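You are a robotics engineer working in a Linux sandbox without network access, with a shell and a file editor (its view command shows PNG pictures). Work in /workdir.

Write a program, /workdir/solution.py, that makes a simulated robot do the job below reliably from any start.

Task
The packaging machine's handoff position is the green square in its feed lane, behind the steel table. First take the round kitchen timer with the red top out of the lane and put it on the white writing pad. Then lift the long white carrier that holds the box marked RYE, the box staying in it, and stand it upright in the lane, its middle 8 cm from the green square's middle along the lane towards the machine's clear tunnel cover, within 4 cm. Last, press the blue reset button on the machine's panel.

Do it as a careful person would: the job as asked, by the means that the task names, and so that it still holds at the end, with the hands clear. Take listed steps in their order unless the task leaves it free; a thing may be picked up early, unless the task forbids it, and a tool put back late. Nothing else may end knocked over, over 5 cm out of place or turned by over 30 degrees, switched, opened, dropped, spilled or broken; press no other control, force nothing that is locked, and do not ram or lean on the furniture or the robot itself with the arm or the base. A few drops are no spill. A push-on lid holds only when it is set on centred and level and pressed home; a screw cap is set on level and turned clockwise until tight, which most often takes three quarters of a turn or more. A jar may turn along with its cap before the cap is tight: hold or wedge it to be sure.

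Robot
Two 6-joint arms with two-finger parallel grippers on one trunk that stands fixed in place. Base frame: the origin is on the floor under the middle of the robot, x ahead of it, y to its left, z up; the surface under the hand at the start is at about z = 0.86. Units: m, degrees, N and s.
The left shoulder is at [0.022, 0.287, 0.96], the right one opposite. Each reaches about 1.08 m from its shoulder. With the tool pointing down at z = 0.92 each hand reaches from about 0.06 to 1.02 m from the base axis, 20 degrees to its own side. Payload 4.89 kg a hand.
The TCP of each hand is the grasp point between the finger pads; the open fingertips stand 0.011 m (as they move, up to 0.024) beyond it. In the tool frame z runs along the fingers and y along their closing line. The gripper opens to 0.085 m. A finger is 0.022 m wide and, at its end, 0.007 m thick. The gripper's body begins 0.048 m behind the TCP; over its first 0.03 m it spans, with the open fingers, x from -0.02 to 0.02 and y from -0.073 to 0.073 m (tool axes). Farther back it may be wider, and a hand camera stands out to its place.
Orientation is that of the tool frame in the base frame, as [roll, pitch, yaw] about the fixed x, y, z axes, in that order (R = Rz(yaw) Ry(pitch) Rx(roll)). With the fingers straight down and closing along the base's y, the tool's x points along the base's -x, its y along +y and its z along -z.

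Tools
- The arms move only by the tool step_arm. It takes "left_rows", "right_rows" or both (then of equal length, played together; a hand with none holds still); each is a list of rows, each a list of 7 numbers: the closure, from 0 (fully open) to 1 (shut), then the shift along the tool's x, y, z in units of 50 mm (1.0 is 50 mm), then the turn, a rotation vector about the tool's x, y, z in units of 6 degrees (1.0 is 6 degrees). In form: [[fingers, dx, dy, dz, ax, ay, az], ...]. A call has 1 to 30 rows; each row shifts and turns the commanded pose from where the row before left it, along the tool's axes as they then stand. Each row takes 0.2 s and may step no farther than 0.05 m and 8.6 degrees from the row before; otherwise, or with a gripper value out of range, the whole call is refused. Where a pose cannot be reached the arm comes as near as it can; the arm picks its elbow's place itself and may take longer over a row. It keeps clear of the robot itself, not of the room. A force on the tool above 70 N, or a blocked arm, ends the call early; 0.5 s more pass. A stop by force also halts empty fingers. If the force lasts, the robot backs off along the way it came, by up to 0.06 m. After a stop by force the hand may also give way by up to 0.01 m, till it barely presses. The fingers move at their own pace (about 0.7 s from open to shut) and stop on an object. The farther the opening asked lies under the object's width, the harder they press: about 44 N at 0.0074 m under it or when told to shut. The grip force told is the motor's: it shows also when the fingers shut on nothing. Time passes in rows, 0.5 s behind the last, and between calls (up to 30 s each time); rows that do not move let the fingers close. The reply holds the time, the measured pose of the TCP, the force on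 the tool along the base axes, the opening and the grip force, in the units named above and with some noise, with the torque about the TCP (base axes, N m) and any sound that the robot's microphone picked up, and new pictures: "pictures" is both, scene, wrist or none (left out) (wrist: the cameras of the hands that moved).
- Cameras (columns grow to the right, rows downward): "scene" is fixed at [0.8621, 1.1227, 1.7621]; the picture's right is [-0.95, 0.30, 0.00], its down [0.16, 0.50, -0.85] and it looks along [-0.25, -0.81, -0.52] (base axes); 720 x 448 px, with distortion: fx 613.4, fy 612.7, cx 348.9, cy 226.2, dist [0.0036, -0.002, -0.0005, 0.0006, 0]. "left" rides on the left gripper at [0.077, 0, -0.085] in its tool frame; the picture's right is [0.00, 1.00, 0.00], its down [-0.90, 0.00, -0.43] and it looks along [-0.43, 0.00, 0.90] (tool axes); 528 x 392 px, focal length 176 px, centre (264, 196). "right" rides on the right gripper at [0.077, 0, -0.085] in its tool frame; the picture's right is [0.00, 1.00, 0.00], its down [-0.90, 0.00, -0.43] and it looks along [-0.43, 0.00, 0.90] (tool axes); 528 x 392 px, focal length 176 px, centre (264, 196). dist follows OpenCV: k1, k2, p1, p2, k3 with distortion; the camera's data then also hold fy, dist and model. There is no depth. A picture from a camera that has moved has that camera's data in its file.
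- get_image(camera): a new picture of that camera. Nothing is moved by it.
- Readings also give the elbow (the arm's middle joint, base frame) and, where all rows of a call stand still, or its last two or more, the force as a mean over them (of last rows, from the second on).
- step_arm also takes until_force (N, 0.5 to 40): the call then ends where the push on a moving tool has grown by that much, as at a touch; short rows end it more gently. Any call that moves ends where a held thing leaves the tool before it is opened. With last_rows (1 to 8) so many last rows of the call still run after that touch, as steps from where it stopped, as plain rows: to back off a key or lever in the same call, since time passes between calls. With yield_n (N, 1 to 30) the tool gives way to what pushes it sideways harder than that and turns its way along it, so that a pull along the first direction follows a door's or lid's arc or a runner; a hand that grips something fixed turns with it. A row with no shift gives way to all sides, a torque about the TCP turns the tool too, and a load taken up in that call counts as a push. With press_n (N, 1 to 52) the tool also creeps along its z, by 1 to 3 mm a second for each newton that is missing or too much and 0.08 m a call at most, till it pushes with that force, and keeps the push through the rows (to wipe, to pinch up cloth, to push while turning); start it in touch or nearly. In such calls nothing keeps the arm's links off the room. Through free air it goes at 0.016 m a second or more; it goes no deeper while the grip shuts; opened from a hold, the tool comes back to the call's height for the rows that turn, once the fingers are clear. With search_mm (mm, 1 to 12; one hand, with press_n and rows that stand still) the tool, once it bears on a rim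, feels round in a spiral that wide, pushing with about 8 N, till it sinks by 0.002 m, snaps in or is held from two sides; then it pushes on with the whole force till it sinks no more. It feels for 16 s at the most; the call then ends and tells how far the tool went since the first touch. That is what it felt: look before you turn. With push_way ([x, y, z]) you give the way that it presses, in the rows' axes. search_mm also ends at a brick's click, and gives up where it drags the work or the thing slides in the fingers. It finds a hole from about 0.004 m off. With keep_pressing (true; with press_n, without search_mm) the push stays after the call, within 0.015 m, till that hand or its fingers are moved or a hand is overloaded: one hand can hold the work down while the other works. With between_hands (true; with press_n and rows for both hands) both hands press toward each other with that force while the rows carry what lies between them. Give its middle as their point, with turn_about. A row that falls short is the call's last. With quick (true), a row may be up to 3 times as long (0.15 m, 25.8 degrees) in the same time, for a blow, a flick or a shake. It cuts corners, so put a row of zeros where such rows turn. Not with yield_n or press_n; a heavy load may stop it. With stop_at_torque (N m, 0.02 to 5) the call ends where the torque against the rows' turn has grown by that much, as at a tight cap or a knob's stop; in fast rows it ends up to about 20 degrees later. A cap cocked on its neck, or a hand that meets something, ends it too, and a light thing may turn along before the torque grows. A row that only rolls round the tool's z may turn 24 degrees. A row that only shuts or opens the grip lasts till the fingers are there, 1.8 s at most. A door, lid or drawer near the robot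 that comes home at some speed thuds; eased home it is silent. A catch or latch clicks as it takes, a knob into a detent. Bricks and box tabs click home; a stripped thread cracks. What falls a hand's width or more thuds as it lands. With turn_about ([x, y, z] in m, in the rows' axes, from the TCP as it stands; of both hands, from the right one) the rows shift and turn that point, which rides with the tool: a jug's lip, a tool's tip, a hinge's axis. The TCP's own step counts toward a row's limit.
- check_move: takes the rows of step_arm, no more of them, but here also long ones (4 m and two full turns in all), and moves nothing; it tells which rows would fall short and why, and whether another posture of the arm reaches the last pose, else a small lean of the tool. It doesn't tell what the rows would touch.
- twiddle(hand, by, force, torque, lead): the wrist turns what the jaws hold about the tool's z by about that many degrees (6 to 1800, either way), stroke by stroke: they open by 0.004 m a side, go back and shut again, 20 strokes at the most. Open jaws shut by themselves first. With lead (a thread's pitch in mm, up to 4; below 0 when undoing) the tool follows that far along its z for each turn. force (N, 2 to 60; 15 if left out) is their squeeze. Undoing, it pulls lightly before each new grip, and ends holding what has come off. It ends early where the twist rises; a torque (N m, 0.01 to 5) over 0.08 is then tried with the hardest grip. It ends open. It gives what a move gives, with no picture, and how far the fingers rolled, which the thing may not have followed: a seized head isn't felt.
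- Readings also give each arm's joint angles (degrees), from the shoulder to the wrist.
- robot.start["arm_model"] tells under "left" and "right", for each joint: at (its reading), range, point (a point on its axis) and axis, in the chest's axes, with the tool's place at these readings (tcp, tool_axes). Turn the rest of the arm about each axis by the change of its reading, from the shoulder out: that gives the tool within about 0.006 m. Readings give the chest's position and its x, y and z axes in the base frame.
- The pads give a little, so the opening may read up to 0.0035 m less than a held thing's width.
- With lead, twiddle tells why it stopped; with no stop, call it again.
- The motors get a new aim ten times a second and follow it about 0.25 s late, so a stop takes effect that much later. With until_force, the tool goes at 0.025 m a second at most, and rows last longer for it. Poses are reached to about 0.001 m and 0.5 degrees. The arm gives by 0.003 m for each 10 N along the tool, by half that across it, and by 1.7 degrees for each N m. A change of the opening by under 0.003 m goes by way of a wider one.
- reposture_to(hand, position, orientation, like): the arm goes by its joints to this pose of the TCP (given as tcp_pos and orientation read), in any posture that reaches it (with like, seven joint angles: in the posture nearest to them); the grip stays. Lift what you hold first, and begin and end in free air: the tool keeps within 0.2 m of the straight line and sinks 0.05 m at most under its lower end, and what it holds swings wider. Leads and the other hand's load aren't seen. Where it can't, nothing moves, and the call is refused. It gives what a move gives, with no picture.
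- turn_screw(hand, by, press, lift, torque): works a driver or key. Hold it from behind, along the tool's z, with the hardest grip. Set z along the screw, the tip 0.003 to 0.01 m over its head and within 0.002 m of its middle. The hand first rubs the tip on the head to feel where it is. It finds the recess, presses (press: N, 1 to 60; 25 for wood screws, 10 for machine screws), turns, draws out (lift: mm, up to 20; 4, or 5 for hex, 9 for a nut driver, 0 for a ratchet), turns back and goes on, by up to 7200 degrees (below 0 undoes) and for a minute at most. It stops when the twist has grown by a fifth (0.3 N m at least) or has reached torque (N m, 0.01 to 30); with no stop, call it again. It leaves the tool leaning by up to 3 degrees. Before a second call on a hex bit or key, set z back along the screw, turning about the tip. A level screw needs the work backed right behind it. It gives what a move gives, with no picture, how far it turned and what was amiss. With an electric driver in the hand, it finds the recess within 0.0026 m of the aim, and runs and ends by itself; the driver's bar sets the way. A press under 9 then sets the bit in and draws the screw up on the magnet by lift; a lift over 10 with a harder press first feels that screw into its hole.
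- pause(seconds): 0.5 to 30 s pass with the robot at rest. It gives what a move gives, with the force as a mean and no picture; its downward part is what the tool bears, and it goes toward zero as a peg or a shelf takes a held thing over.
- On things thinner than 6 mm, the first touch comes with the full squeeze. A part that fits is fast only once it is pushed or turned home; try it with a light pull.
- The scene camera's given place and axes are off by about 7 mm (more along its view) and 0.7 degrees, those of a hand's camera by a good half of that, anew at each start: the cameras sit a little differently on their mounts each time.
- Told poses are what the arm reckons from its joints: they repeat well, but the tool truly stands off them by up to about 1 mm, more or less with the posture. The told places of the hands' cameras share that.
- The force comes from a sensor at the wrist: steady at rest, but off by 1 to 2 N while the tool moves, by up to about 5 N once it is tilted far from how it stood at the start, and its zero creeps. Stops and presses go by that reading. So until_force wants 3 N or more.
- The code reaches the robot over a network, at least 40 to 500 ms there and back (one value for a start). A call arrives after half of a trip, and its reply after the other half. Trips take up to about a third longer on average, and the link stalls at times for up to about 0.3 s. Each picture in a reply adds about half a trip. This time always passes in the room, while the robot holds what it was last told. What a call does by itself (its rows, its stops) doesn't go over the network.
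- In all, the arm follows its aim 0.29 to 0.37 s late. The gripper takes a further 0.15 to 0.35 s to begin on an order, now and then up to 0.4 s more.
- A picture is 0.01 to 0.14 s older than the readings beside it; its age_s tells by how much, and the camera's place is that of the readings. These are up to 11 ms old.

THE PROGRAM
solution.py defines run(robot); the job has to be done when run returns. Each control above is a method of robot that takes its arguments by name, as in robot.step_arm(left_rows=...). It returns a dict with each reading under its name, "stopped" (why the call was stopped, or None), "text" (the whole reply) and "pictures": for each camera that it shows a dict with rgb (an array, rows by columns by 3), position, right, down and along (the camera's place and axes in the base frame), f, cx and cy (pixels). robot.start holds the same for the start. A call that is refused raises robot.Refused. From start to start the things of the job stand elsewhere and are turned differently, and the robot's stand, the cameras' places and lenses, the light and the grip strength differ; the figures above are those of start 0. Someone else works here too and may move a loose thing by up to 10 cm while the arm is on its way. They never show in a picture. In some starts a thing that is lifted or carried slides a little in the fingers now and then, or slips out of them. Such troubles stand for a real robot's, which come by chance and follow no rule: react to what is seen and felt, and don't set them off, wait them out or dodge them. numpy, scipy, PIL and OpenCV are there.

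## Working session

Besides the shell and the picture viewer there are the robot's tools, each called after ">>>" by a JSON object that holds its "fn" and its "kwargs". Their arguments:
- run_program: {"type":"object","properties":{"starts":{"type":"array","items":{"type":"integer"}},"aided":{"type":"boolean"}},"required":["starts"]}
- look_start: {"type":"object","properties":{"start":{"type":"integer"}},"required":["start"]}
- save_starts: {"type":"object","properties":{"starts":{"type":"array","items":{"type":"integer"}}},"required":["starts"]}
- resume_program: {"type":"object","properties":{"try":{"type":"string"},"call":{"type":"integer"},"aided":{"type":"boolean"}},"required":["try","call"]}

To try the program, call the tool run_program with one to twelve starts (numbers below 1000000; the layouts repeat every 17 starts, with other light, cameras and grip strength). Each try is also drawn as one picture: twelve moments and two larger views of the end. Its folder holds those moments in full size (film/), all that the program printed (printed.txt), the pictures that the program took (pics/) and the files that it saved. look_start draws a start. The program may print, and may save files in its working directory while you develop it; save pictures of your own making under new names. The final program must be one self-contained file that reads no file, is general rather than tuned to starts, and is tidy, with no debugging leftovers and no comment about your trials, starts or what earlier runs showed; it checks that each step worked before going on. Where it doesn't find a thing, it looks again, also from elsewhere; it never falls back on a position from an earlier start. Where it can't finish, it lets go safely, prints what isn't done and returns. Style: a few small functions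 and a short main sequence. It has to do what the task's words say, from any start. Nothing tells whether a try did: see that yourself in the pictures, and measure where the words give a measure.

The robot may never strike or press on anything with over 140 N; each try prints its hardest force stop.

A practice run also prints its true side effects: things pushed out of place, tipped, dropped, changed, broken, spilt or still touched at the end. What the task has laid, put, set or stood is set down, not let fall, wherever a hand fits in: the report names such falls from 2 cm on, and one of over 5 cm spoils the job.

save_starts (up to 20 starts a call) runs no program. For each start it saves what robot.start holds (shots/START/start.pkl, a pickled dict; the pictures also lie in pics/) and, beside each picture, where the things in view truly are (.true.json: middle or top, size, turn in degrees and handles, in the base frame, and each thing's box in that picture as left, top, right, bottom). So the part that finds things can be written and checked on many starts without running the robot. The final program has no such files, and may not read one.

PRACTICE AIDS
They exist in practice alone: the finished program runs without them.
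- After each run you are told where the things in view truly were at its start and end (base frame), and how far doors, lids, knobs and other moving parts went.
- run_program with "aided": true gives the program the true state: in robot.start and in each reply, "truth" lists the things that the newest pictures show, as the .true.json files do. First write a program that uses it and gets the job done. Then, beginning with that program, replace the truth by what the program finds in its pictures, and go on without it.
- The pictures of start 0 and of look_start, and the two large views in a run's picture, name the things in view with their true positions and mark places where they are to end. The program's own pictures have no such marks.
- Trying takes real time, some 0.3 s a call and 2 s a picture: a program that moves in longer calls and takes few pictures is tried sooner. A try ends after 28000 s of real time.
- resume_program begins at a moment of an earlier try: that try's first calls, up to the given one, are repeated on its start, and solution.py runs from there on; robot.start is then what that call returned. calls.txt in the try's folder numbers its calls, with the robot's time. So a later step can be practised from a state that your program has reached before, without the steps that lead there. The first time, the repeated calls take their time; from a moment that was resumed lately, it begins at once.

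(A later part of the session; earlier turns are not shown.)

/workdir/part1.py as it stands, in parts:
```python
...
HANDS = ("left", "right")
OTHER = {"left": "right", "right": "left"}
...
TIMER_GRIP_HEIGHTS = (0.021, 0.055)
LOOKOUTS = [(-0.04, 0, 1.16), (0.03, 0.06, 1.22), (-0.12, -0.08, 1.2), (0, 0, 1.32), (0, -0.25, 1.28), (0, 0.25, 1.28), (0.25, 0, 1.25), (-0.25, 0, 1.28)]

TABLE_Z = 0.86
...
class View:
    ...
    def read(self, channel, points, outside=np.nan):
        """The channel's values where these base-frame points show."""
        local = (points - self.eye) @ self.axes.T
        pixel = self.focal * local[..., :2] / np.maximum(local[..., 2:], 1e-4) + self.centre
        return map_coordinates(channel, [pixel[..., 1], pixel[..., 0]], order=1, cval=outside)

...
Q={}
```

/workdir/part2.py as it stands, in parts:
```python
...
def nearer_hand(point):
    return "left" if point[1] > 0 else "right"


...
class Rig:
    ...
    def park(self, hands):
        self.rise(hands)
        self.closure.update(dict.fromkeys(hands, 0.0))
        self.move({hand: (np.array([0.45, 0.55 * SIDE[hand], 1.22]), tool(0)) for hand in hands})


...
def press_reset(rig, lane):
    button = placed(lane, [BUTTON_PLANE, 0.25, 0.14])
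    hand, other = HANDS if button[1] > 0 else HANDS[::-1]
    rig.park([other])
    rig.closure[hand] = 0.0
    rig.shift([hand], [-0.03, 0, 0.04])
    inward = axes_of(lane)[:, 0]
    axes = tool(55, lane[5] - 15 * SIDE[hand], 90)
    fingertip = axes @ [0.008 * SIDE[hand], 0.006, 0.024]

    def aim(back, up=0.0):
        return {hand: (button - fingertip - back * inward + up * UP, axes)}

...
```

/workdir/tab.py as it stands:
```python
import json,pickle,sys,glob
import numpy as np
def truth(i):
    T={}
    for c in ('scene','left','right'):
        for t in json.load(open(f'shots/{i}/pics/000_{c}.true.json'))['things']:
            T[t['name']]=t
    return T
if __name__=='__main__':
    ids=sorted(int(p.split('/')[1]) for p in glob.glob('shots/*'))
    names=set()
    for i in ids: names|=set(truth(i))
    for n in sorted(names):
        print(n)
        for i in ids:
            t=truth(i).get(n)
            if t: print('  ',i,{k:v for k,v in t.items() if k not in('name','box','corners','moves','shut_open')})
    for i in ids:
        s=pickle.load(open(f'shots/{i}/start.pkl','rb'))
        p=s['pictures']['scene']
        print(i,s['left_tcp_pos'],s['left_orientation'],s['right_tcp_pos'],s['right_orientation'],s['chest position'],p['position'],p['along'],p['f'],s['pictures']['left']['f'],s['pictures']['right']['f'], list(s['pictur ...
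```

```bash
cd /workdir && cat debug.py force.py mk.sh mkf.py short.sh runview.py sheet.py ev.py; ls runs | tail -50
```

```text
# ---- development logging
_run = run
def run(robot):
    import traceback
    np.set_printoptions(precision=4, suppress=True, linewidth=250)
    log = open('log.txt', 'w'); T = {}; n = [0]
    def say(*a): print(*a, file=log, flush=True)
    def truth(r):
        for t in r.get('truth', []):
            k = t['name']
            if k not in ('dial',) and 'centre' in t and k in T and (np.abs(np.subtract(t['centre'], T[k]['centre'])).max() > 0.0015):
                say('         TRUE', k, t['centre'], t.get('yaw'), t.get('tilt'))
            T[k] = t
    truth(robot.start)
    class R:
        start = robot.start; Refused = robot.Refused
        def __getattr__(s, name):
            def call(**kw):
                r = getattr(robot, name)(**kw); n[0] += 1
                if name in ('step_arm', 'pause'):
                    for h in HANDS:
                        if h + '_rows' in kw or name == 'pause':
                            say(n[0], r['t'], h[0], r[h + '_tcp_pos'], np.round(r[h + '_orientation']).astype(int), 'F', r[h + '_wrist_force'], 'M', r[h + '_moment'], 'w', r[h + '_width'], r[h + '_gripper_force'])
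                    for l in r['text'].split('\n'):
                        if not l.startswith(('t:', 'left_', 'right_', 'chest', 'left joints', 'right joints')): say('     !', l[:110])
                elif name == 'check_move':
                    if 'fall short' in r['text']: say(n[0], 'check', r['text'][:130])
                else: say(n[0], name, kw)
                truth(r)
                return r
            return call
    def wrap(name, tn):
        f = globals()[name]
        def g(*a, **k):
            Q.clear(); p = f(*a, **k); t = T.get(tn); e = ''
            if t and p is not None:
                c = t['handles'][0] if 'handles' in t else t.get('centre', t.get('top'))
                e = 'ERR %s' % ((p[:3] - c)[:3 if len(p) == 3 else 2] * 1000).round(1)
            say('   ', name, p if tn else '', {k: np.round(np.array(v, float), 3).tolist() for k, v in Q.items()}, e); return p
        globals()[name] = g
    for a in (('find_lane', 'packaging machine handoff position'), ('find_timer', 'kitchen timer'), ('find_pad', 'writing pad'), ('find_carrier', 'walled loaf carrier'), ('find_button', 'packaging machine reset button'), ('roomy_grip', None), ('timer_is_at', None)): wrap(*a)
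    _run(R())


# ---- forced faults (development only)
_run2 = run
def run(robot):
    key = '%.4f' % robot.start['left_tcp_pos'][0]
    case = CASES.get(key); done = []
    if case and case[0] == 'carrier':
        _, hands, X = case; m0 = Rig.move
        def m(self, goals, step=0.04, **o):
            h = 'right'; p = self.pose(h)[0]
            if not done and len(goals) == 2 and self.holds(h) and p[0] < X <= goals[h][0][0]:
                done.append(1); n = 1 + int(np.linalg.norm(goals[h][0] - p) / step)
                k = max(int(n * (p[0] - X) / (p[0] - goals[h][0][0])) - 3, 0)
                rows = {g: self.rows(g, goals[g], n)[:k + 4] for g in HANDS}
                for g in hands:
                    for r in rows[g][k:]: r[0] = 0.82
                self.state = self.robot.step_arm(**{g + '_rows': rows[g] for g in HANDS}); self.grip(hands, 0); return False
            return m0(self, goals, step, **o)
        Rig.move = m
    if case and case[0] == 'timer':
        _, X = case; m0 = Rig.move
        def m(self, goals, step=0.04, **o):
            h = list(goals)[0]; p = self.pose(h)[0]
            if not done and self.holds(h) and p[0] > X >= goals[h][0][0]:
                done.append(1); n = 1 + int(np.linalg.norm(goals[h][0] - p) / step); rows = self.rows(h, goals[h], n)
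                k = max(int(n * (p[0] - X) / (p[0] - goals[h][0][0])), 0); rows = rows[:k + 4]
                for r in rows[k:]: r[0] = 0.2
                self.state = self.robot.step_arm(**{h + '_rows': rows}); self.grip([h], 0); return False
            return m0(self, goals, step, **o)
        Rig.move = m
    if case and case[0] == 'put':
        b0 = bring_timer
        def b(rig, hand, height, tilt, pad, carrier, tops):
            if done: return b0(rig, hand, height, tilt, pad, carrier, tops)
            done.append(1); p, R = rig.pose(hand); R = tool(tilt, case[3]); g = np.array([case[1], case[2], 0.9 + height])
            rig.move({hand: (np.r_[p[:2], 1.0], R)}, 0.02); rig.move({hand: (np.r_[g[:2], 1.0], R)}, 0.02)
            return False
        globals()['bring_timer'] = b
    _run2(robot)
cat part1.py part2.py debug.py > solution.py
import sys,os
from util import load
C=eval(sys.argv[1]); os.system('sh mk.sh')
open('solution.py','a').write(open('force.py').read()+'CASES=%r\n'%{'%.4f'%load(k)['left_tcp_pos'][0]:v for k,v in C.items()})
sed -E "s/ M \[[^]]*\]//; s/walled loaf //; s/the force on the tool changed.*/touch/; s/  +/ /g" runs/$1/log.txt | grep -v "get_image\|rye bread" | cut -c1-140
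from util import *
import solution as S
def mount(d,h):
    p=loadpic(f'{d}/pics/000_{h}.png'); return S.mount_error([S.View(p)],[toolpose(p)])
def toolpose(p):
    C=np.array([p['right'],p['down'],p['along']]); 
    s=load(0); q=s['pictures']['right']; R0=S.Rotation.from_euler('xyz',s['right_orientation'],degrees=True).as_matrix()
    Ct=np.array([q['right'],q['down'],q['along']])@R0; off=(np.array(q['position'])-s['right_tcp_pos'])@R0
    R=np.linalg.solve(C,Ct); return p['position']-R@off,R
_m={}
def view(d,name):
    h=name.split('_')[1]; p=loadpic(f'{d}/pics/{name}.png')
    if h=='scene': return S.View(p),p
    if (d,h) not in _m: _m[d,h]=mount(d,h)
    p['tool']=toolpose(p); sh=p['tool'][1]@_m[d,h]; v=S.View(p,sh); p['position']=p['position']+sh; return v,p
import sys
from util import *
# sheet.py dir ncols scale names...
d=sys.argv[1]; n=int(sys.argv[2]); s=float(sys.argv[3])
ims=[]
for nm in sys.argv[4:]:
    for f in sorted(glob.glob(f'{d}/pics/{nm}.png')):
        m=cv2.imread(f); m=cv2.resize(m,None,fx=s,fy=s,interpolation=cv2.INTER_CUBIC if s>1 else cv2.INTER_AREA)
        cv2.putText(m,f.split('/')[-3][-9:]+' '+f.split('/')[-1][:-4],(3,14),0,0.45,(0,255,255),1); ims.append(m)
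H=max(m.shape[0] for m in ims); W=max(m.shape[1] for m in ims)
ims=[cv2.copyMakeBorder(m,0,H-m.shape[0],0,W-m.shape[1],0) for m in ims]
cv2.imwrite('v/a.png',grid(ims,n))
import sys,re,glob
for d in sorted(glob.glob('runs/%s_start*'%sys.argv[1]), key=lambda d:int(d.split('start')[1])):
    try: L=open(d+'/log.txt').read().split('\n')
    except Exception as e: print(d,e); continue
    ev=[]; n=0
    for l in L:
        m=re.match(r'(\d+) ',l)
        if m: n=int(m[1])
        if '!' in l and 'changed by as much' not in l and 'heard: click' not in l: ev.append('%d:%s'%(n,l.strip()[2:70]))
        if ' None {' in l: ev.append('%d:%s'%(n,l.strip()[:60]))
        if 'check' in l: ev.append('%d:short'%n)
    print(d.split('/')[1], n, '|'.join(ev), open(d+'/printed.txt').read().strip()[:200])
002_start5
003_start2
004_start0
004_start1
004_start12
004_start15
004_start3
004_start8
007_start0
008_start12
008_start2
008_start3
008_start8
009_start1
009_start10
009_start11
009_start13
009_start14
009_start15
009_start16
009_start4
009_start5
009_start6
009_start7
009_start9
010_start2
010_start4
010_start6
011_start4
012_start17
012_start18
012_start20
012_start21
013_start17
013_start18
013_start20
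013_start21
014_start22
014_start23
014_start24
014_start25
014_start26
014_start27
```

```bash
cd /workdir && python3 ev.py 014; sh short.sh 014_start22 | tail -50; ls runs/014_start22/pics runs/014_start23/pics; cat util.py kin.py
```

```text
014_start22 51 23:heard: thud|28:find_timer None {}|29:find_timer None {}|31:find_timer None {}|32:find_timer None {}|34:find_timer None {}|35:find_timer None {}|37:find_timer None {}|38:find_timer None {}|40:find_timer None {}|41:find_timer None {}|43:find_timer None {}|44:find_timer None {}|46:find_timer None {}|47:find_timer None {}|49:find_timer None {} Stopped: the timer was not found. Not done: timer onto the pad, carrier into the lane, reset button.
014_start23 51 28:find_timer None {}|29:find_timer None {}|31:find_timer None {}|32:find_timer None {}|34:find_timer None {}|35:find_timer None {}|37:find_timer None {}|38:find_timer None {}|40:find_timer None {}|41:find_timer None {}|43:find_timer None {}|44:find_timer None {}|46:find_timer None {}|47:find_timer None {}|49:find_timer None {} Stopped: the timer was not found. Not done: timer onto the pad, carrier into the lane, reset button.
014_start24 106 21:stopped in row 4 (right hand): the held thing left the tool; the com|38:heard: thud 
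014_start25 83 23:heard: thud 
014_start26 83 25:right hand out of reach, approached as far as the arm can: row 5 (ro 
014_start27 112 21:right hand out of reach, approached as far as the arm can: row 13 (r|37:stopped in row 16 (right hand): the held thing left the tool; the co|52:heard: thud|52:stopped in row 14 (right hand): the held thing left the tool; the co 
 find_lane [ 0.8788 -0.2191 0.9 0. 0. -0.0304] {'lane': 0.389} ERR [-1.2 0.9]
9 15.1 r [0.8201, -0.2177, 1.1588] [-180 8 180] F [0.0, 0.2, -0.4] w 0.0853 0.0
 find_lane [ 0.8801 -0.2192 0.9 0. 0. 0.2243] {'lane': 0.57} ERR [0.1 0.8]
11 16.6 r [0.8197, -0.2187, 1.1597] [ 180 8 -180] F [0.3, 0.2, -0.4] w 0.0853 0.0
 find_timer [ 0.9145 -0.2475 0.9 0. 0. 0. ] {'timer': [0.06, 0.06]} ERR [-2.5 0.5]
14 19.0 r [0.9059, -0.2503, 1.0506] [-180 15 180] F [-0.2, 0.2, -0.2] w 0.0853 0.0
 find_timer [ 0.916 -0.2475 0.9 0. 0. 0. ] {'timer': [0.06, 0.063]} ERR [-1. 0.5]
 roomy_grip {'room': [-0.01, 0.021, 15.0]} 
17 21.1 r [0.9166, -0.2473, 1.0101] [-180 15 -179] F [-0.1, -0.5, 0.6] w 0.0853 0.0
18 25.5 r [0.9166, -0.2477, 0.9204] [-180 15 -178] F [0.4, 0.0, 0.5] w 0.0853 0.1
 timer_is_at {'at': [1.018, 1.051, 0.978, 0.984, 1.06, 1.045, 1.093, 0.959, 0.899]} 
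20 28.6 r [0.9166, -0.2479, 0.9209] [-180 15 -178] F [0.5, -0.1, 0.2] w 0.0633 37.1
21 30.2 r [0.9168, -0.2478, 1.0096] [-180 15 -178] F [0.3, 0.0, -2.1] w 0.0628 37.2
 TRUE kitchen timer [0.917, -0.248, 1.006] -19.0 0
22 31.6 r [0.9124, -0.2485, 1.0343] [ 180 15 -160] F [0.6, 0.1, -2.2] w 0.0628 37.0
 TRUE kitchen timer [0.913, -0.248, 1.03] 0.0 0
23 34.5 r [0.7502, -0.0794, 1.0336] [-180 15 -160] F [0.8, -0.2, 0.2] w 0.0684 0.1
 ! heard: thud
 TRUE kitchen timer [0.702, -0.259, 0.891] 45.0 90
24 37.0 r [0.7506, -0.0788, 1.0336] [-180 15 -160] F [0.3, -0.4, 0.0] w 0.0 27.9
 TRUE kitchen timer [0.666, -0.295, 0.891] 44.0 90
25 39.2 r [0.7506, -0.0788, 1.0336] [-180 15 -160] F [0.2, -0.5, 0.0] w 0.0853 0.0
26 40.5 r [0.7506, -0.0789, 1.0805] [-180 15 -160] F [0.4, -0.4, -0.3] w 0.0853 0.1
27 42.1 r [0.7101, -0.0785, 1.1595] [-180 8 180] F [0.2, 0.0, -0.3] w 0.0853 0.1
 find_timer None {} 
 find_timer None {} 
30 44.1 r [0.7267, -0.0499, 1.2198] [ 180 8 -180] F [0.0, -0.3, -0.6] w 0.0853 0.1
 find_timer None {} 
 find_timer None {} 
33 46.5 r [0.6296, -0.1587, 1.2003] [-180 8 180] F [0.5, 0.6, -0.5] w 0.0853 0.0
 find_timer None {} 
 find_timer None {} 
36 48.8 r [0.6621, -0.123, 1.3201] [-180 8 180] F [0.4, -0.4, -0.5] w 0.0853 0.1
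 find_timer None {} 
 find_timer None {} 
39 51.7 r [0.7512, -0.3288, 1.2789] [180 8 180] F [0.2, 0.1, -0.2] w 0.0853 0.0
 find_timer None {} 
 find_timer None {} 
42 55.5 r [0.5978, 0.0419, 1.2794] [-180 8 -180] F [0.4, 0.4, -0.1] w 0.0853 0.1
 find_timer None {} 
 find_timer None {} 
45 58.3 r [0.7338, -0.1176, 1.2511] [ 180 8 -180] F [0.3, 0.3, -0.5] w 0.0853 0.0
 find_timer None {} 
 find_timer None {} 
48 61.0 r [0.5008, -0.0781, 1.2788] [ 180 8 -180] F [0.6, 0.3, -0.1] w 0.0853 0.0
 find_timer None {} 
50 62.9 l [0.4502, 0.55, 1.2201] [-180 0 180] F [-0.6, 0.3, -0.2] w 0.0853 0.0
50 62.9 r [0.5008, -0.0782, 1.2792] [ 180 8 -180] F [0.3, -0.2, -0.2] w 0.0853 0.0
51 66.1 l [0.4502, 0.55, 1.2201] [-180 0 180] F [-0.2, 0.6, -0.2] w 0.0853 0.1
51 66.1 r [0.4483, -0.5493, 1.2206] [180 0 180] F [0.3, 0.4, 0.4] w 0.0853 0.0
runs/014_start22/pics:
000_left.json
000_left.png
000_right.json
000_right.png
000_scene.json
000_scene.png
002_scene.json
002_scene.png
004_right.json
004_right.png
005_scene.json
005_scene.png
007_right.json
007_right.png
008_scene.json
008_scene.png
010_right.json
010_right.png
012_right.json
012_right.png
013_right.json
013_right.png
016_right.json
016_right.png
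021_right.json
021_right.png
033_right.json
033_right.png
034_scene.json
034_scene.png
036_right.json
036_right.png
037_scene.json
037_scene.png
039_right.json
039_right.png
040_scene.json
040_scene.png
042_right.json
042_right.png
043_scene.json
043_scene.png
045_right.json
045_right.png
046_scene.json
046_scene.png
048_right.json
048_right.png
049_scene.json
049_scene.png
051_right.json
051_right.png
052_scene.json
052_scene.png
054_right.json
054_right.png

runs/014_start23/pics:
000_left.json
000_left.png
000_right.json
000_right.png
000_scene.json
000_scene.png
002_scene.json
002_scene.png
004_right.json
004_right.png
005_scene.json
005_scene.png
007_right.json
007_right.png
008_scene.json
008_scene.png
010_right.json
010_right.png
012_right.json
012_right.png
014_right.json
014_right.png
016_right.json
016_right.png
021_right.json
021_right.png
033_right.json
033_right.png
034_scene.json
034_scene.png
036_right.json
036_right.png
037_scene.json
037_scene.png
039_right.json
039_right.png
040_scene.json
040_scene.png
042_right.json
042_right.png
043_scene.json
043_scene.png
045_right.json
045_right.png
046_scene.json
046_scene.png
048_right.json
048_right.png
049_scene.json
049_scene.png
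051_right.json
051_right.png
052_scene.json
052_scene.png
054_right.json
054_right.png
import pickle,cv2,numpy as np,json,glob
from tab import truth
def load(i): return pickle.load(open(f'shots/{i}/start.pkl','rb'))
def proj(p,X):
    X=np.atleast_2d(np.asarray(X,float))-p['position']
    R=np.array([p['right'],p['down'],p['along']])
    c=X@R.T
    x,y=c[...,0]/c[...,2],c[...,1]/c[...,2]
    if 'dist' in p:
        k1,k2,p1,p2,k3=p['dist']; r=x*x+y*y; g=1+k1*r+k2*r*r+k3*r**3
        x,y=x*g+2*p1*x*y+p2*(r+2*x*x),y*g+p1*(r+2*y*y)+2*p2*x*y
    return np.stack([p['f']*x+p['cx'],p.get('fy',p['f'])*y+p['cy']],-1)
def loadpic(path):
    p=json.load(open(path[:-4]+'.json'))
    p={k:(np.array(v) if isinstance(v,list) else v) for k,v in p.items()}
    p['rgb']=cv2.imread(path)[...,::-1].copy(); return p
def crop(p,X,half,size):
    u,v=proj(p,X)[0]
    s=size/(2*half)
    M=np.array([[s,0,-(u-half)*s],[0,s,-(v-half)*s]])
    return cv2.warpAffine(p['rgb'][...,::-1].copy(),M,(size,size),flags=cv2.INTER_CUBIC),M
def grid(ims,n):
    ims=list(ims)
    while len(ims)%n: ims.append(ims[0]*0)
    return np.vstack([np.hstack(ims[j:j+n]) for j in range(0,len(ims),n)])
from util import *
from scipy.spatial.transform import Rotation as Ro
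from scipy.optimize import least_squares
S=load(0); M=S['arm_model']; C=np.array(S['chest position'])
def fk(h,q,pts=False):
    m=M[h]; R=np.eye(3); t=np.zeros(3); P=[]
    for a,p,q0,qq in zip(m['axis'],m['point'],m['at'],q):
        P.append(R@np.array(p)+t+C)
        r=Ro.from_rotvec(np.array(a)*np.radians(qq-q0)).as_matrix()
        t=t+R@(np.array(p)-r@np.array(p)); R=R@r
    if pts: return np.array(P)
    return R@np.array(m['tcp'])+t+C, R@np.array(m['tool_axes']).T
def tool(tilt=0,head=0,roll=0):
    return (Ro.from_euler('z',head,degrees=True)*Ro.from_euler('y',180-tilt,degrees=True)*Ro.from_euler('z',roll,degrees=True)).as_matrix()
def ik(h,p,R,q0=None):
    m=M[h]; idx=[0,1,3,4,5,6]; rg=np.array(m['range'])[idx]
    def full(x):
        q=np.zeros(7); q[idx]=x; return q
    def f(x):
        pp,RR=fk(h,full(x)); return np.r_[pp-p,0.3*Ro.from_matrix(RR@R.T).as_rotvec()]
    r=least_squares(f,np.array(m['at'] if q0 is None else q0)[idx],bounds=(rg[:,0],rg[:,1]))
    return full(r.x), np.linalg.norm(r.fun)
if __name__=='__main__':
    np.set_printoptions(precision=3,suppress=True,linewidth=200)
    for h,p in [('left',[0.87,-0.047,1.0]),('left',[0.87,-0.047,1.08]),('left',[0.87,-0.1,1.08]),('right',[0.85,-0.183,1.09]),('right',[0.917,-0.19,0.92]),('right',[0.917,-0.1,0.92]),('right',[0.917,0.0,0.92]),('right',[0.917,-0.19,1.05]),('right',[0.28,0.23,0.89]),('right',[0.3,-0.1,0.89]),('left',[0.45,-0.12,0.96]),('right',[0.42,-0.45,0.97]),('left',[1.04,-0.08,1.05]),('right',[1.04,-0.08,1.05]),('right',[1.04,0.02,1.05]),('left',[1.04,0.02,1.05]),('left',[1.04,0.17,1.05])]:
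        print(h,p)
        for t in (0,15,25,35,45,55):
            q,e=ik(h,np.array(p),tool(t)); print('    ',t,np.round(q),round(e,4))
```

View /workdir/start0/pics/000_scene.png

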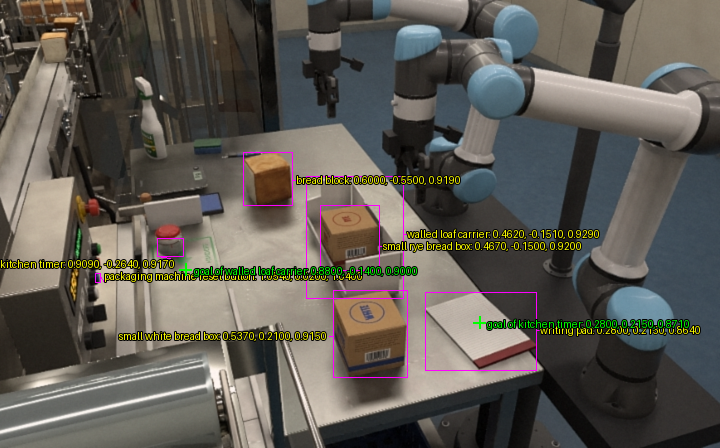

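```bash
cd /workdir && python3 sheet.py "runs/014_start2[23]" 3 1.0 033_right 039_right 045_right; sh short.sh 014_start27 | sed -n 20,75p
```

```text
21 30.1 r [0.9112, -0.194, 0.9877] [180 15 103] F [0.1, -0.5, -2.6] w 0.0627 34.6
 ! right hand out of reach, approached as far as the arm can: row 13 (row 13: joint 3 at its end (1 is at the sho
 TRUE kitchen timer [0.911, -0.195, 0.984] -4.0 0
22 33.0 r [0.859, -0.386, 1.0002] [-180 15 90] F [0.3, 2.7, -3.0] w 0.0627 33.6
 TRUE kitchen timer [0.859, -0.387, 0.996] -17.0 1
23 38.4 r [0.8594, -0.3854, 0.9212] [-180 15 90] F [0.0, 0.1, -0.7] w 0.0627 33.5
 ! stopped in row 24 (right hand): touch
 TRUE kitchen timer [0.859, -0.387, 0.917] -17.0 0
24 40.2 r [0.8594, -0.3855, 0.9212] [-180 15 90] F [0.1, -0.2, -1.4] w 0.0851 0.1
25 42.4 r [0.8586, -0.3863, 1.0791] [-180 15 90] F [-0.3, -0.2, -1.4] w 0.0851 0.0
26 45.7 r [0.8179, -0.3866, 1.1599] [180 8 180] F [0.6, -1.1, 0.1] w 0.0851 0.0
 find_timer [ 0.857 -0.3853 0.9 0. 0. 0. ] {'timer': [0.06, 0.063]} ERR [-3. 1.7]
29 47.9 r [0.8571, -0.3847, 1.0505] [-180 15 -180] F [0.6, -1.1, 0.2] w 0.0851 0.1
 find_timer [ 0.8575 -0.387 0.9 0. 0. 0. ] {'timer': [0.057, 0.06]} ERR [-2.5 -0. ]
 roomy_grip {'room': [-0.004, 0.021, 15.0]} 
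32 51.9 r [0.8579, -0.387, 1.0101] [180 15 92] F [0.5, -0.4, -1.3] w 0.0851 0.0
33 56.3 r [0.8578, -0.3863, 0.9202] [180 15 92] F [0.1, -0.5, -0.2] w 0.0851 0.1
 timer_is_at {'at': [0.949, 1.112, 1.202, 1.171, 1.179, 1.159, 1.058, 1.098, 1.028]} 
35 59.0 r [0.8582, -0.3862, 0.921] [180 15 92] F [0.1, -0.7, 2.0] w 0.0633 34.5
 TRUE kitchen timer [0.858, -0.387, 0.917] -17.0 0
36 60.5 r [0.8582, -0.3867, 1.0092] [180 14 92] F [-0.2, -0.4, -2.9] w 0.0633 34.0
 TRUE kitchen timer [0.858, -0.387, 1.005] -17.0 0
37 64.6 r [0.8584, -0.3867, 1.0344] [-180 15 -163] F [1.0, -1.5, 1.0] w 0.0 26.8
 ! stopped in row 16 (right hand): the held thing left the tool; the commanded pose is now the measured one
 TRUE kitchen timer [0.865, -0.369, 0.917] 55.0 0
38 66.3 l [0.4503, 0.5503, 1.2196] [180 0 180] F [0.0, -0.2, -0.4] w 0.0851 0.1
38 66.3 r [0.8584, -0.3867, 1.0343] [-180 15 -163] F [0.7, -1.5, 0.8] w 0.0 26.6
39 68.5 r [0.8584, -0.3867, 1.0343] [-180 15 -163] F [0.6, -1.3, 0.8] w 0.0851 0.1
40 69.7 r [0.8584, -0.3865, 1.0795] [-180 15 -163] F [0.6, -1.5, 0.1] w 0.0851 0.1
41 71.2 r [0.8177, -0.3862, 1.1603] [-180 8 -180] F [0.2, -1.1, 0.4] w 0.0851 0.1
 find_timer [ 0.8628 -0.3683 0.9 0. 0. 0. ] {'timer': [0.06, 0.062]} ERR [-2.2 0.7]
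44 73.5 r [0.8634, -0.3685, 1.0503] [-180 15 180] F [0.6, -1.5, 0.4] w 0.0851 0.1
 find_timer [ 0.8635 -0.3675 0.9 0. 0. 0. ] {'timer': [0.06, 0.06]} ERR [-1.5 1.5]
 roomy_grip {'room': [-0.008, 0.021, 15.0]} 
47 77.1 r [0.8634, -0.3678, 1.0102] [180 15 107] F [-0.2, -1.1, -0.9] w 0.0851 0.1
48 81.5 r [0.8631, -0.3675, 0.9206] [180 15 107] F [0.3, -0.9, -0.6] w 0.0851 0.1
 timer_is_at {'at': [1.114, 1.165, 1.1, 1.102, 1.129, 1.118, 1.018, 1.054, 0.931]} 
50 83.7 r [0.8631, -0.3675, 0.9213] [180 15 108] F [0.1, -0.7, 2.1] w 0.0627 34.8
51 85.3 r [0.8636, -0.3674, 1.009] [180 15 108] F [-0.2, -0.2, -3.1] w 0.0627 34.3
 TRUE kitchen timer [0.864, -0.369, 1.005] 55.0 0
52 89.4 r [0.8632, -0.3674, 1.0351] [-180 15 -160] F [0.6, -0.6, 0.6] w 0.0036 1.6
 ! heard: thud
 ! stopped in row 14 (right hand): the held thing left the tool; the commanded pose is now the measured one
 TRUE kitchen timer [0.823, -0.376, 0.917] 128.0 0
53 91.0 l [0.4503, 0.5503, 1.2196] [180 0 180] F [-0.3, 0.6, 0.0] w 0.0851 0.0
53 91.0 r [0.8632, -0.3673, 1.0349] [-180 15 -160] F [0.5, -1.0, 0.8] w 0.0 25.4
54 93.4 r [0.8632, -0.3674, 1.0348] [-180 15 -160] F [0.6, -0.9, 0.4] w 0.0848 0.1
55 94.6 r [0.8631, -0.3677, 1.0804] [-180 15 -160] F [0.8, -1.2, 0.0] w 0.0848 0.0
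56 96.1 r [0.82, -0.3665, 1.1587] [180 8 180] F [0.1, -0.9, 0.2] w 0.0848 0.1
 find_timer [ 0.8215 -0.3765 0.9 0. 0. 0. ] {'timer': [0.06, 0.06]} ERR [-1.5 -0.5]
59 98.3 r [0.8211, -0.377, 1.0508] [180 14 180] F [0.5, -1.5, 0.4] w 0.0848 0.1
 find_timer [ 0.823 -0.3765 0.9 0. 0. 0. ] {'timer': [0.06, 0.063]} ERR [-0. -0.5]
 roomy_grip {'room': [-0.008, 0.021, 15.0]} 
62 101.8 r [0.8232, -0.3761, 1.0098] [180 15 112] F [0.0, -0.5, -0.8] w 0.0848 0.0
63 106.1 r [0.8231, -0.3766, 0.9208] [180 15 112] F [0.2, -0.7, -0.3] w 0.0848 0.0
 timer_is_at {'at': [1.152, 1.041, 1.1, 1.136, 1.157, 1.02, 1.015, 1.084, 1.05]} 
```

View /workdir/v/a.png

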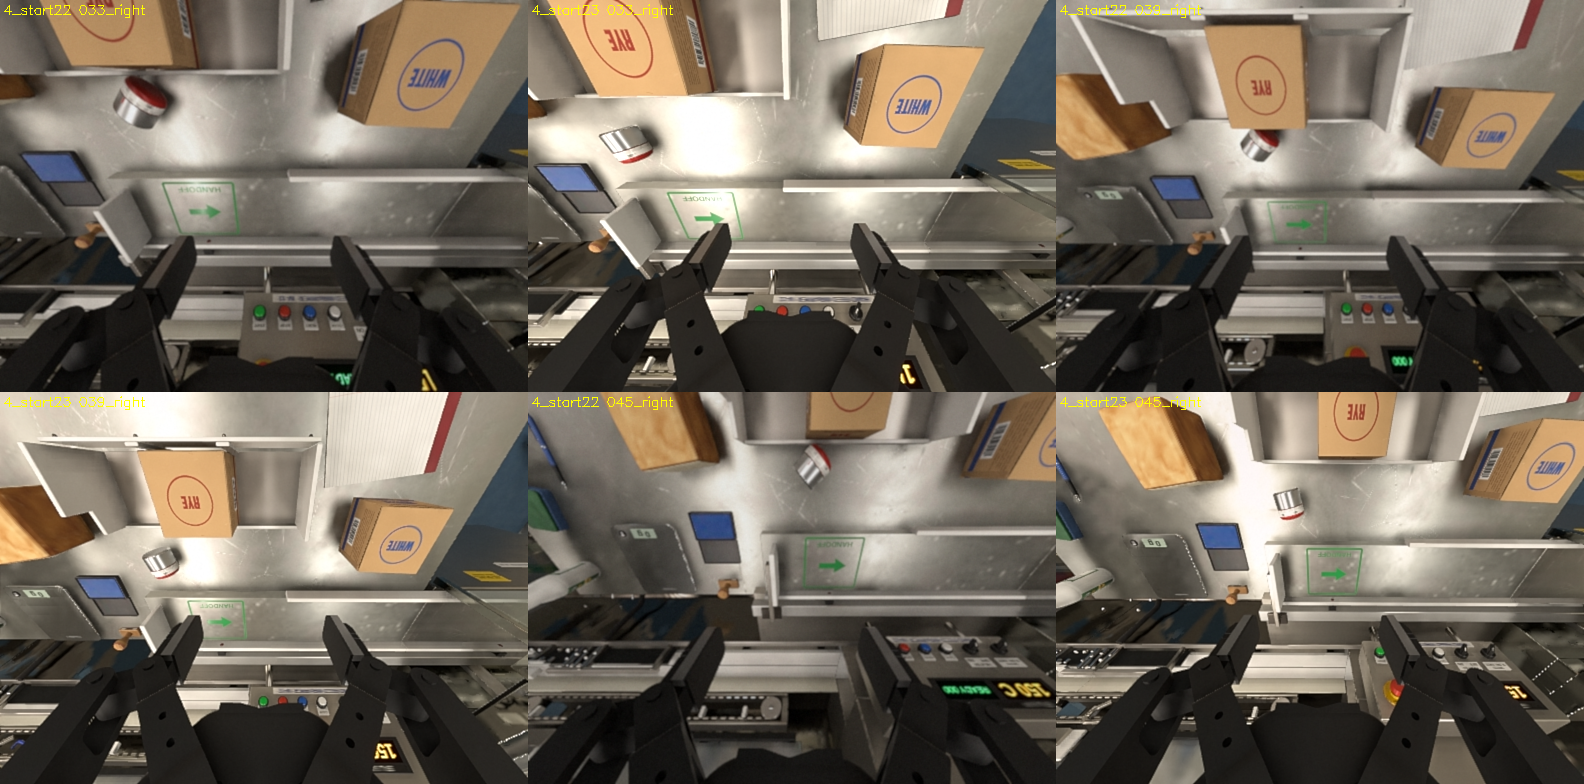

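```bash
cd /workdir && head -30 runs/014_start27/calls.txt | cut -c1-200; ls runs/014_start27; cat > final.py <<'EOF'
import re
s=open('part1.py').read()+open('part2.py').read()
out=[]
for l in s.split('\n'):
    if re.match(r"\s*Q(\[|\.setdefault|=\{\})",l): continue
    out.append(re.sub(r"; Q\[.*$","",l))
s='\n'.join(out)
assert not re.search(r"\bQ\b",s)
open('solution.py','w').write(s)
print(len(out),'lines; longest',max(map(len,out)))
EOF
python3 - <<'EOF'
s=open('/workdir/part1.py').read()
s=s.replace("""LOOKOUTS = [(-0.04, 0, 1.16), (0.03, 0.06, 1.22), (-0.12, -0.08, 1.2), (0, 0, 1.32), (0, -0.25, 1.28), (0, 0.25, 1.28), (0.25, 0, 1.25), (-0.25, 0, 1.28)]""",
"""LOOKOUTS = [(-0.04, 0, 1.16), (0.03, 0.06, 1.22), (-0.12, -0.08, 1.2), (0, 0, 1.32),
            (0, -0.25, 1.28), (0, 0.25, 1.28), (0.25, 0, 1.25), (-0.25, 0, 1.28)]""")
open('/workdir/part1.py','w').write(s)
s=open('/workdir/part2.py').read()
s=s.replace("""    hand, other = HANDS if button[1] > 0 else HANDS[::-1]
    rig.park([other])
""","""    hand = nearer_hand(button)
    rig.park([OTHER[hand]])
""")
open('/workdir/part2.py','w').write(s)
EOF
python3 final.py && python3 -m pyflakes solution.py; python3 -c "import solution"
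```

```text
1 3.3 s step_arm
2 3.5 s get_image
3 6.2 s step_arm
4 6.4 s get_image
5 6.9 s get_image
6 9.8 s step_arm
7 10.0 s get_image
8 10.8 s get_image
9 13.5 s step_arm
10 13.7 s get_image
11 15.0 s step_arm
12 15.2 s get_image
13 15.5 s get_image
14 17.3 s step_arm
15 17.5 s get_image
16 17.9 s check_move
17 19.3 s step_arm
18 23.9 s step_arm
19 24.1 s get_image
20 26.7 s step_arm
21 30.1 s step_arm
22 33.0 s step_arm
23 38.4 s step_arm
24 40.2 s step_arm
25 42.4 s step_arm
26 45.7 s step_arm
27 45.9 s get_image
28 46.2 s get_image
29 47.9 s step_arm
30 48.1 s get_image
calls.txt
film
film.png
log.txt
pics
printed.txt
solution.py
683 lines; longest 116
python3.13: No module named pyflakes
```

```bash
cd /workdir && sh mk.sh
```

```text
(no output)
```

>>> {"fn": "run_program", "kwargs": {"starts": [100,101,102,103,104,105,106,107]}}

```text
start 100: the program ran to its end; ended at 121 s after 67 calls; force stops 0; side effects: none; picture: runs/015_start100/film.png
truly, at the start (base frame, m): kitchen timer middle [0.83, -0.201, 0.917], turned 153.0 degrees; writing pad middle [0.334, 0.164, 0.864], turned -5.0 degrees; walled loaf carrier middle [0.51, -0.202, 0.929], turned 0.0 degrees; packaging machine handoff position top [0.88, -0.27, 0.9], turned -90.0 degrees; packaging machine reset button middle [1.054, -0.03, 1.04], slid to -0.0 (shut 0.0, open 0.004); small white bread box middle [0.585, 0.16, 0.915], turned -92.0 degrees; small rye bread box middle [0.515, -0.2, 0.92], turned -90.0 degrees; bread block middle [0.6, -0.6, 0.919]; dial middle [0.83, -0.201, 0.948], turned to 0.0 degrees (shut 0.0, open 355.0); feed pusher middle [0.913, -0.429, 0.949], slid to 0.0 (shut 0.0, open 1.28)
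truly, at the end (base frame, m): kitchen timer middle [0.335, 0.164, 0.885], turned 180.0 degrees; writing pad middle [0.334, 0.164, 0.864], turned -5.0 degrees; walled loaf carrier middle [0.877, -0.191, 0.969], turned 0.0 degrees; packaging machine handoff position top [0.88, -0.27, 0.9], turned -90.0 degrees; packaging machine reset button middle [1.054, -0.03, 1.04], slid to -0.0 (shut 0.0, open 0.004); bread block middle [0.6, -0.6, 0.919]; tunnel guard lid middle [0.753, 0.55, 1.039], turned to -0.0 degrees (shut 0.0, open 195.0)
truly, parts that move: packaging machine reset button slides from 0 (shut) to 4 (open) mm: -0 at the start, -0 to 3.4 on the way, -0 at the end; dial turns from 0 (shut) to 355 (open) degrees: 0 at the start, 0 to 2.5 on the way, 1 at the end; feed pusher slides from 0 (shut) to 1280 (open) mm: 0 at the start, 0 to 0 on the way, 0 at the end; tunnel guard lid turns from 0 (shut) to 195 (open) degrees: -0 at the start, -0 to -0 on the way, -0 at the end; packaging machine emergency stop slides from 0 (shut) to 8 (open) mm: 0 at the start, 0 to 0 on the way, 0 at the end; packaging machine start button slides from 0 (shut) to 4 (open) mm: -0 at the start, -0 to -0 on the way, -0 at the end; counter clear button slides from 0 (shut) to 4 (open) mm: -0 at the start, -0 to -0 on the way, -0 at the end; heater switch turns from -35 (shut) to 35 (open) degrees: 35 at the start, 35 to 35 on the way, 35 at the end

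start 101: the program ran to its end; ended at 148 s after 89 calls; force stops 0; side effects: none; picture: runs/015_start101/film.png
truly, at the start (base frame, m): kitchen timer middle [0.903, -0.188, 0.917], turned -9.0 degrees; writing pad middle [0.39, 0.214, 0.864], turned 3.0 degrees; walled loaf carrier middle [0.491, -0.151, 0.929], turned 0.0 degrees; packaging machine handoff position top [0.88, -0.22, 0.9], turned -90.0 degrees; packaging machine reset button middle [1.054, 0.02, 1.04], slid to -0.0 (shut 0.0, open 0.004); small rye bread box middle [0.496, -0.15, 0.92], turned -90.0 degrees; small white bread box middle [0.566, 0.21, 0.915], turned -92.0 degrees; bread block middle [0.6, -0.55, 0.919]
truly, at the end (base frame, m): kitchen timer middle [0.389, 0.216, 0.885], turned 17.0 degrees; writing pad middle [0.39, 0.214, 0.864], turned 3.0 degrees; walled loaf carrier middle [0.877, -0.14, 0.969], turned 0.0 degrees; packaging machine reset button middle [1.054, 0.02, 1.04], slid to -0.0 (shut 0.0, open 0.004); bread block middle [0.6, -0.55, 0.919]; tunnel guard lid middle [0.753, 0.6, 1.039], turned to -0.0 degrees (shut 0.0, open 195.0)
truly, parts that move: packaging machine reset button slides from 0 (shut) to 4 (open) mm: -0 at the start, -0 to 3.2 on the way, -0 at the end; tunnel guard lid turns from 0 (shut) to 195 (open) degrees: -0 at the start, -0 to -0 on the way, -0 at the end; dial turns from 0 (shut) to 355 (open) degrees: 0 at the start, 0 to 0.5 on the way, 0 at the end; packaging machine emergency stop slides from 0 (shut) to 8 (open) mm: 0 at the start, 0 to 0 on the way, 0 at the end; feed pusher slides from 0 (shut) to 1280 (open) mm: 0 at the start, 0 to 0 on the way, 0 at the end; packaging machine start button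 slides from 0 (shut) to 4 (open) mm: -0 at the start, -0 to -0 on the way, -0 at the end; packaging machine stop button slides from 0 (shut) to 4 (open) mm: -0 at the start, -0 to -0 on the way, -0 at the end; counter clear button slides from 0 (shut) to 4 (open) mm: -0 at the start, -0 to -0 on the way, -0 at the end

start 102: the program ran to its end; ended at 135 s after 70 calls; force stops 0; side effects: none; picture: runs/015_start102/film.png
truly, at the start (base frame, m): kitchen timer middle [0.909, -0.264, 0.917], turned -173.0 degrees; writing pad middle [0.28, 0.215, 0.864], turned 8.0 degrees; walled loaf carrier middle [0.462, -0.151, 0.929], turned 0.0 degrees; packaging machine handoff position top [0.88, -0.22, 0.9], turned -90.0 degrees; packaging machine reset button middle [1.054, 0.02, 1.04], slid to -0.0 (shut 0.0, open 0.004); small rye bread box middle [0.467, -0.15, 0.92], turned -90.0 degrees; small white bread box middle [0.537, 0.21, 0.915], turned -92.0 degrees
truly, at the end (base frame, m): kitchen timer middle [0.283, 0.215, 0.885], turned -144.0 degrees; writing pad middle [0.28, 0.215, 0.864], turned 8.0 degrees; walled loaf carrier middle [0.878, -0.141, 0.969], turned 1.0 degrees; packaging machine reset button middle [1.054, 0.02, 1.04], slid to -0.0 (shut 0.0, open 0.004); bread block middle [0.6, -0.55, 0.919]; tunnel guard lid middle [0.753, 0.6, 1.039], turned to -0.0 degrees (shut 0.0, open 195.0)
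truly, parts that move: packaging machine reset button slides from 0 (shut) to 4 (open) mm: -0 at the start, -0 to 3.4 on the way, -0 at the end; tunnel guard lid turns from 0 (shut) to 195 (open) degrees: -0 at the start, -0 to -0 on the way, -0 at the end; dial turns from 0 (shut) to 355 (open) degrees: 0 at the start, 0 to 0.4 on the way, 0.4 at the end; packaging machine emergency stop slides from 0 (shut) to 8 (open) mm: 0 at the start, 0 to 0 on the way, 0 at the end; feed pusher slides from 0 (shut) to 1280 (open) mm: 0 at the start, 0 to 0 on the way, 0 at the end; packaging machine start button slides from 0 (shut) to 4 (open) mm: -0 at the start, -0 to -0 on the way, -0 at the end; packaging machine stop button slides from 0 (shut) to 4 (open) mm: -0 at the start, -0 to -0 on the way, -0 at the end; counter clear button slides from 0 (shut) to 4 (open) mm: -0 at the start, -0 to -0 on the way, -0 at the end

start 103: the program ran to its end; ended at 140 s after 99 calls; force stops 0; side effects: none; picture: runs/015_start103/film.png
truly, at the start (base frame, m): kitchen timer middle [0.915, -0.294, 0.917], turned -124.0 degrees; writing pad middle [0.303, 0.149, 0.864], turned 149.0 degrees; walled loaf carrier middle [0.545, -0.116, 0.929], turned 0.0 degrees; packaging machine handoff position top [0.88, -0.27, 0.9], turned -90.0 degrees; packaging machine reset button middle [1.054, -0.03, 1.04], slid to -0.0 (shut 0.0, open 0.004); small rye bread box middle [0.55, -0.115, 0.92], turned -90.0 degrees; small white bread box middle [0.62, 0.245, 0.915], turned -92.0 degrees; bread block middle [0.6, -0.6, 0.919]; dial middle [0.915, -0.294, 0.948], turned to 0.0 degrees (shut 0.0, open 355.0); feed pusher middle [0.913, -0.429, 0.949], slid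 to 0.0 (shut 0.0, open 1.28); ink pad middle [0.82, -0.585, 0.868], turned -90.0 degrees
truly, at the end (base frame, m): writing pad middle [0.303, 0.149, 0.864], turned 149.0 degrees; walled loaf carrier middle [0.545, -0.116, 0.929], turned 0.0 degrees; packaging machine handoff position top [0.88, -0.27, 0.9], turned -90.0 degrees; packaging machine reset button middle [1.054, -0.03, 1.04], slid to -0.0 (shut 0.0, open 0.004); bread block middle [0.6, -0.6, 0.919]; tunnel guard lid middle [0.753, 0.55, 1.039], turned to -0.0 degrees (shut 0.0, open 195.0)
truly, parts that move: packaging machine reset button slides from 0 (shut) to 4 (open) mm: -0 at the start, -0 to -0 on the way, -0 at the end; dial turns from 0 (shut) to 355 (open) degrees: 0 at the start, 0 to 0.1 on the way, 0 at the end; feed pusher slides from 0 (shut) to 1280 (open) mm: 0 at the start, 0 to 0 on the way, 0 at the end; tunnel guard lid turns from 0 (shut) to 195 (open) degrees: -0 at the start, -0 to -0 on the way, -0 at the end; tool drawer slides from 0 (shut) to 360 (open) mm: 0 at the start, 0 to 0 on the way, 0 at the end; packaging machine emergency stop slides from 0 (shut) to 8 (open) mm: 0 at the start, 0 to 0 on the way, 0 at the end; packaging machine start button slides from 0 (shut) to 4 (open) mm: -0 at the start, -0 to -0 on the way, -0 at the end; counter clear button slides from 0 (shut) to 4 (open) mm: -0 at the start, -0 to -0 on the way, -0 at the end
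Stopped: the timer did not get onto the pad. Not done: timer onto the pad, carrier into the lane, reset button.

start 104: the program ran to its end; ended at 117 s after 67 calls; force stops 0; side effects: none; picture: runs/015_start104/film.png
truly, at the start (base frame, m): kitchen timer middle [0.911, -0.39, 0.917], turned -118.0 degrees; writing pad middle [0.296, -0.054, 0.864], turned 102.0 degrees; walled loaf carrier middle [0.612, -0.251, 0.929], turned 0.0 degrees; packaging machine handoff position top [0.88, -0.32, 0.9], turned -90.0 degrees; packaging machine reset button middle [1.054, -0.08, 1.04], slid to -0.0 (shut 0.0, open 0.004); small rye bread box middle [0.617, -0.25, 0.92], turned -90.0 degrees
truly, at the end (base frame, m): kitchen timer middle [0.298, -0.053, 0.885], turned -61.0 degrees; writing pad middle [0.296, -0.054, 0.864], turned 102.0 degrees; walled loaf carrier middle [0.879, -0.24, 0.969], turned 0.0 degrees; packaging machine reset button middle [1.054, -0.08, 1.04], slid to -0.0 (shut 0.0, open 0.004); bread block middle [0.6, -0.65, 0.919]
truly, parts that move: packaging machine reset button slides from 0 (shut) to 4 (open) mm: -0 at the start, -0 to 3.3 on the way, -0 at the end; tunnel guard lid turns from 0 (shut) to 195 (open) degrees: -0 at the start, -0 to -0 on the way, -0 at the end; tool drawer slides from 0 (shut) to 360 (open) mm: 0 at the start, 0 to 0 on the way, 0 at the end; dial turns from 0 (shut) to 355 (open) degrees: 0 at the start, 0 to 0 on the way, 0 at the end; packaging machine emergency stop slides from 0 (shut) to 8 (open) mm: 0 at the start, 0 to 0 on the way, 0 at the end; feed pusher slides from 0 (shut) to 1280 (open) mm: 0 at the start, 0 to 0 on the way, 0 at the end; packaging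 machine start button slides from 0 (shut) to 4 (open) mm: -0 at the start, -0 to -0 on the way, -0 at the end; packaging machine stop button slides from 0 (shut) to 4 (open) mm: -0 at the start, -0 to -0 on the way, -0 at the end

start 105: the program ran to its end; ended at 154 s after 82 calls; force stops 0; side effects: none; picture: runs/015_start105/film.png
truly, at the start (base frame, m): kitchen timer middle [0.909, -0.341, 0.917], turned 132.0 degrees; writing pad middle [0.322, -0.007, 0.864], turned -113.0 degrees; walled loaf carrier middle [0.545, -0.314, 0.929], turned 0.0 degrees; packaging machine handoff position top [0.88, -0.27, 0.9], turned -90.0 degrees; packaging machine reset button middle [1.054, -0.03, 1.04], slid to -0.0 (shut 0.0, open 0.004); small rye bread box middle [0.55, -0.313, 0.92], turned -90.0 degrees; small white bread box middle [0.62, 0.047, 0.915], turned -92.0 degrees
truly, at the end (base frame, m): kitchen timer middle [0.323, -0.005, 0.885], turned 151.0 degrees; writing pad middle [0.322, -0.007, 0.864], turned -113.0 degrees; walled loaf carrier middle [0.877, -0.189, 0.969], turned 0.0 degrees; packaging machine reset button middle [1.054, -0.03, 1.04], slid to -0.0 (shut 0.0, open 0.004); bread block middle [0.6, -0.6, 0.919]
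truly, parts that move: packaging machine reset button slides from 0 (shut) to 4 (open) mm: -0 at the start, -0 to 3.4 on the way, -0 at the end; tunnel guard lid turns from 0 (shut) to 195 (open) degrees: -0 at the start, -0 to -0 on the way, -0 at the end; tool drawer slides from 0 (shut) to 360 (open) mm: 0 at the start, 0 to 0 on the way, 0 at the end; dial turns from 0 (shut) to 355 (open) degrees: 0 at the start, 0 to 1 on the way, 0.8 at the end; packaging machine emergency stop slides from 0 (shut) to 8 (open) mm: 0 at the start, 0 to 0 on the way, 0 at the end; feed pusher slides from 0 (shut) to 1280 (open) mm: 0 at the start, 0 to 0 on the way, 0 at the end; packaging machine start button slides from 0 (shut) to 4 (open) mm: -0 at the start, -0 to -0 on the way, -0 at the end; packaging machine stop button slides from 0 (shut) to 4 (open) mm: -0 at the start, -0 to -0 on the way, -0 at the end

start 106: the program ran to its end; ended at 134 s after 68 calls; force stops 0; side effects: none; picture: runs/015_start106/film.png
truly, at the start (base frame, m): kitchen timer middle [0.885, -0.289, 0.917], turned -48.0 degrees; writing pad middle [0.421, 0.165, 0.864], turned 31.0 degrees; walled loaf carrier middle [0.545, -0.272, 0.929], turned 0.0 degrees; packaging machine handoff position top [0.88, -0.27, 0.9], turned -90.0 degrees; packaging machine reset button middle [1.054, -0.03, 1.04], slid to -0.0 (shut 0.0, open 0.004); small rye bread box middle [0.55, -0.27, 0.92], turned -90.0 degrees; small white bread box middle [0.62, 0.09, 0.915], turned -92.0 degrees; bread block middle [0.6, -0.6, 0.919]
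truly, at the end (base frame, m): kitchen timer middle [0.422, 0.167, 0.885], turned -22.0 degrees; writing pad middle [0.421, 0.165, 0.864], turned 31.0 degrees; walled loaf carrier middle [0.878, -0.191, 0.969], turned 0.0 degrees; packaging machine reset button middle [1.054, -0.03, 1.04], slid to -0.0 (shut 0.0, open 0.004); bread block middle [0.6, -0.6, 0.919]; tunnel guard lid middle [0.753, 0.55, 1.039], turned to -0.0 degrees (shut 0.0, open 195.0)
truly, parts that move: packaging machine reset button slides from 0 (shut) to 4 (open) mm: -0 at the start, -0 to 3.6 on the way, -0 at the end; tunnel guard lid turns from 0 (shut) to 195 (open) degrees: -0 at the start, -0 to -0 on the way, -0 at the end; tool drawer slides from 0 (shut) to 360 (open) mm: 0 at the start, 0 to 0 on the way, 0 at the end; dial turns from 0 (shut) to 355 (open) degrees: 0 at the start, 0 to 3.2 on the way, 1 at the end; feed pusher slides from 0 (shut) to 1280 (open) mm: 0 at the start, 0 to 0 on the way, 0 at the end; packaging machine emergency stop slides from 0 (shut) to 8 (open) mm: 0 at the start, 0 to 0 on the way, 0 at the end; packaging machine start button slides from 0 (shut) to 4 (open) mm: -0 at the start, -0 to -0 on the way, -0 at the end; packaging machine stop button slides from 0 (shut) to 4 (open) mm: -0 at the start, -0 to -0 on the way, -0 at the end

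start 107: the program ran to its end; ended at 119 s after 68 calls; force stops 0; side effects: none; picture: runs/015_start107/film.png
truly, at the start (base frame, m): kitchen timer middle [0.917, -0.248, 0.917], turned -19.0 degrees; writing pad middle [0.445, 0.08, 0.864], turned 8.0 degrees; walled loaf carrier middle [0.545, -0.243, 0.929], turned 0.0 degrees; packaging machine handoff position top [0.88, -0.22, 0.9], turned -90.0 degrees; packaging machine reset button middle [1.054, 0.02, 1.04], slid to -0.0 (shut 0.0, open 0.004); small rye bread box middle [0.55, -0.241, 0.92], turned -90.0 degrees; small white bread box middle [0.62, 0.119, 0.915], turned -92.0 degrees
truly, at the end (base frame, m): kitchen timer middle [0.446, 0.08, 0.885], turned -1.0 degrees; writing pad middle [0.445, 0.08, 0.864], turned 8.0 degrees; walled loaf carrier middle [0.879, -0.141, 0.969], turned 0.0 degrees; packaging machine reset button middle [1.054, 0.02, 1.04], slid to -0.0 (shut 0.0, open 0.004); bread block middle [0.6, -0.55, 0.919]
truly, parts that move: packaging machine reset button slides from 0 (shut) to 4 (open) mm: -0 at the start, -0 to 3.4 on the way, -0 at the end; tunnel guard lid turns from 0 (shut) to 195 (open) degrees: -0 at the start, -0 to -0 on the way, -0 at the end; tool drawer slides from 0 (shut) to 360 (open) mm: 0 at the start, 0 to 0 on the way, 0 at the end; dial turns from 0 (shut) to 355 (open) degrees: 0 at the start, 0 to 0 on the way, -0 at the end; packaging machine emergency stop slides from 0 (shut) to 8 (open) mm: 0 at the start, 0 to 0 on the way, 0 at the end; packaging machine start button slides from 0 (shut) to 4 (open) mm: -0 at the start, -0 to -0 on the way, -0 at the end; feed pusher slides from 0 (shut) to 1280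 (open) mm: 0 at the start, 0 to 0 on the way, 0 at the end; packaging machine stop button slides from 0 (shut) to 4 (open) mm: -0 at the start, -0 to -0 on the way, -0 at the end
```

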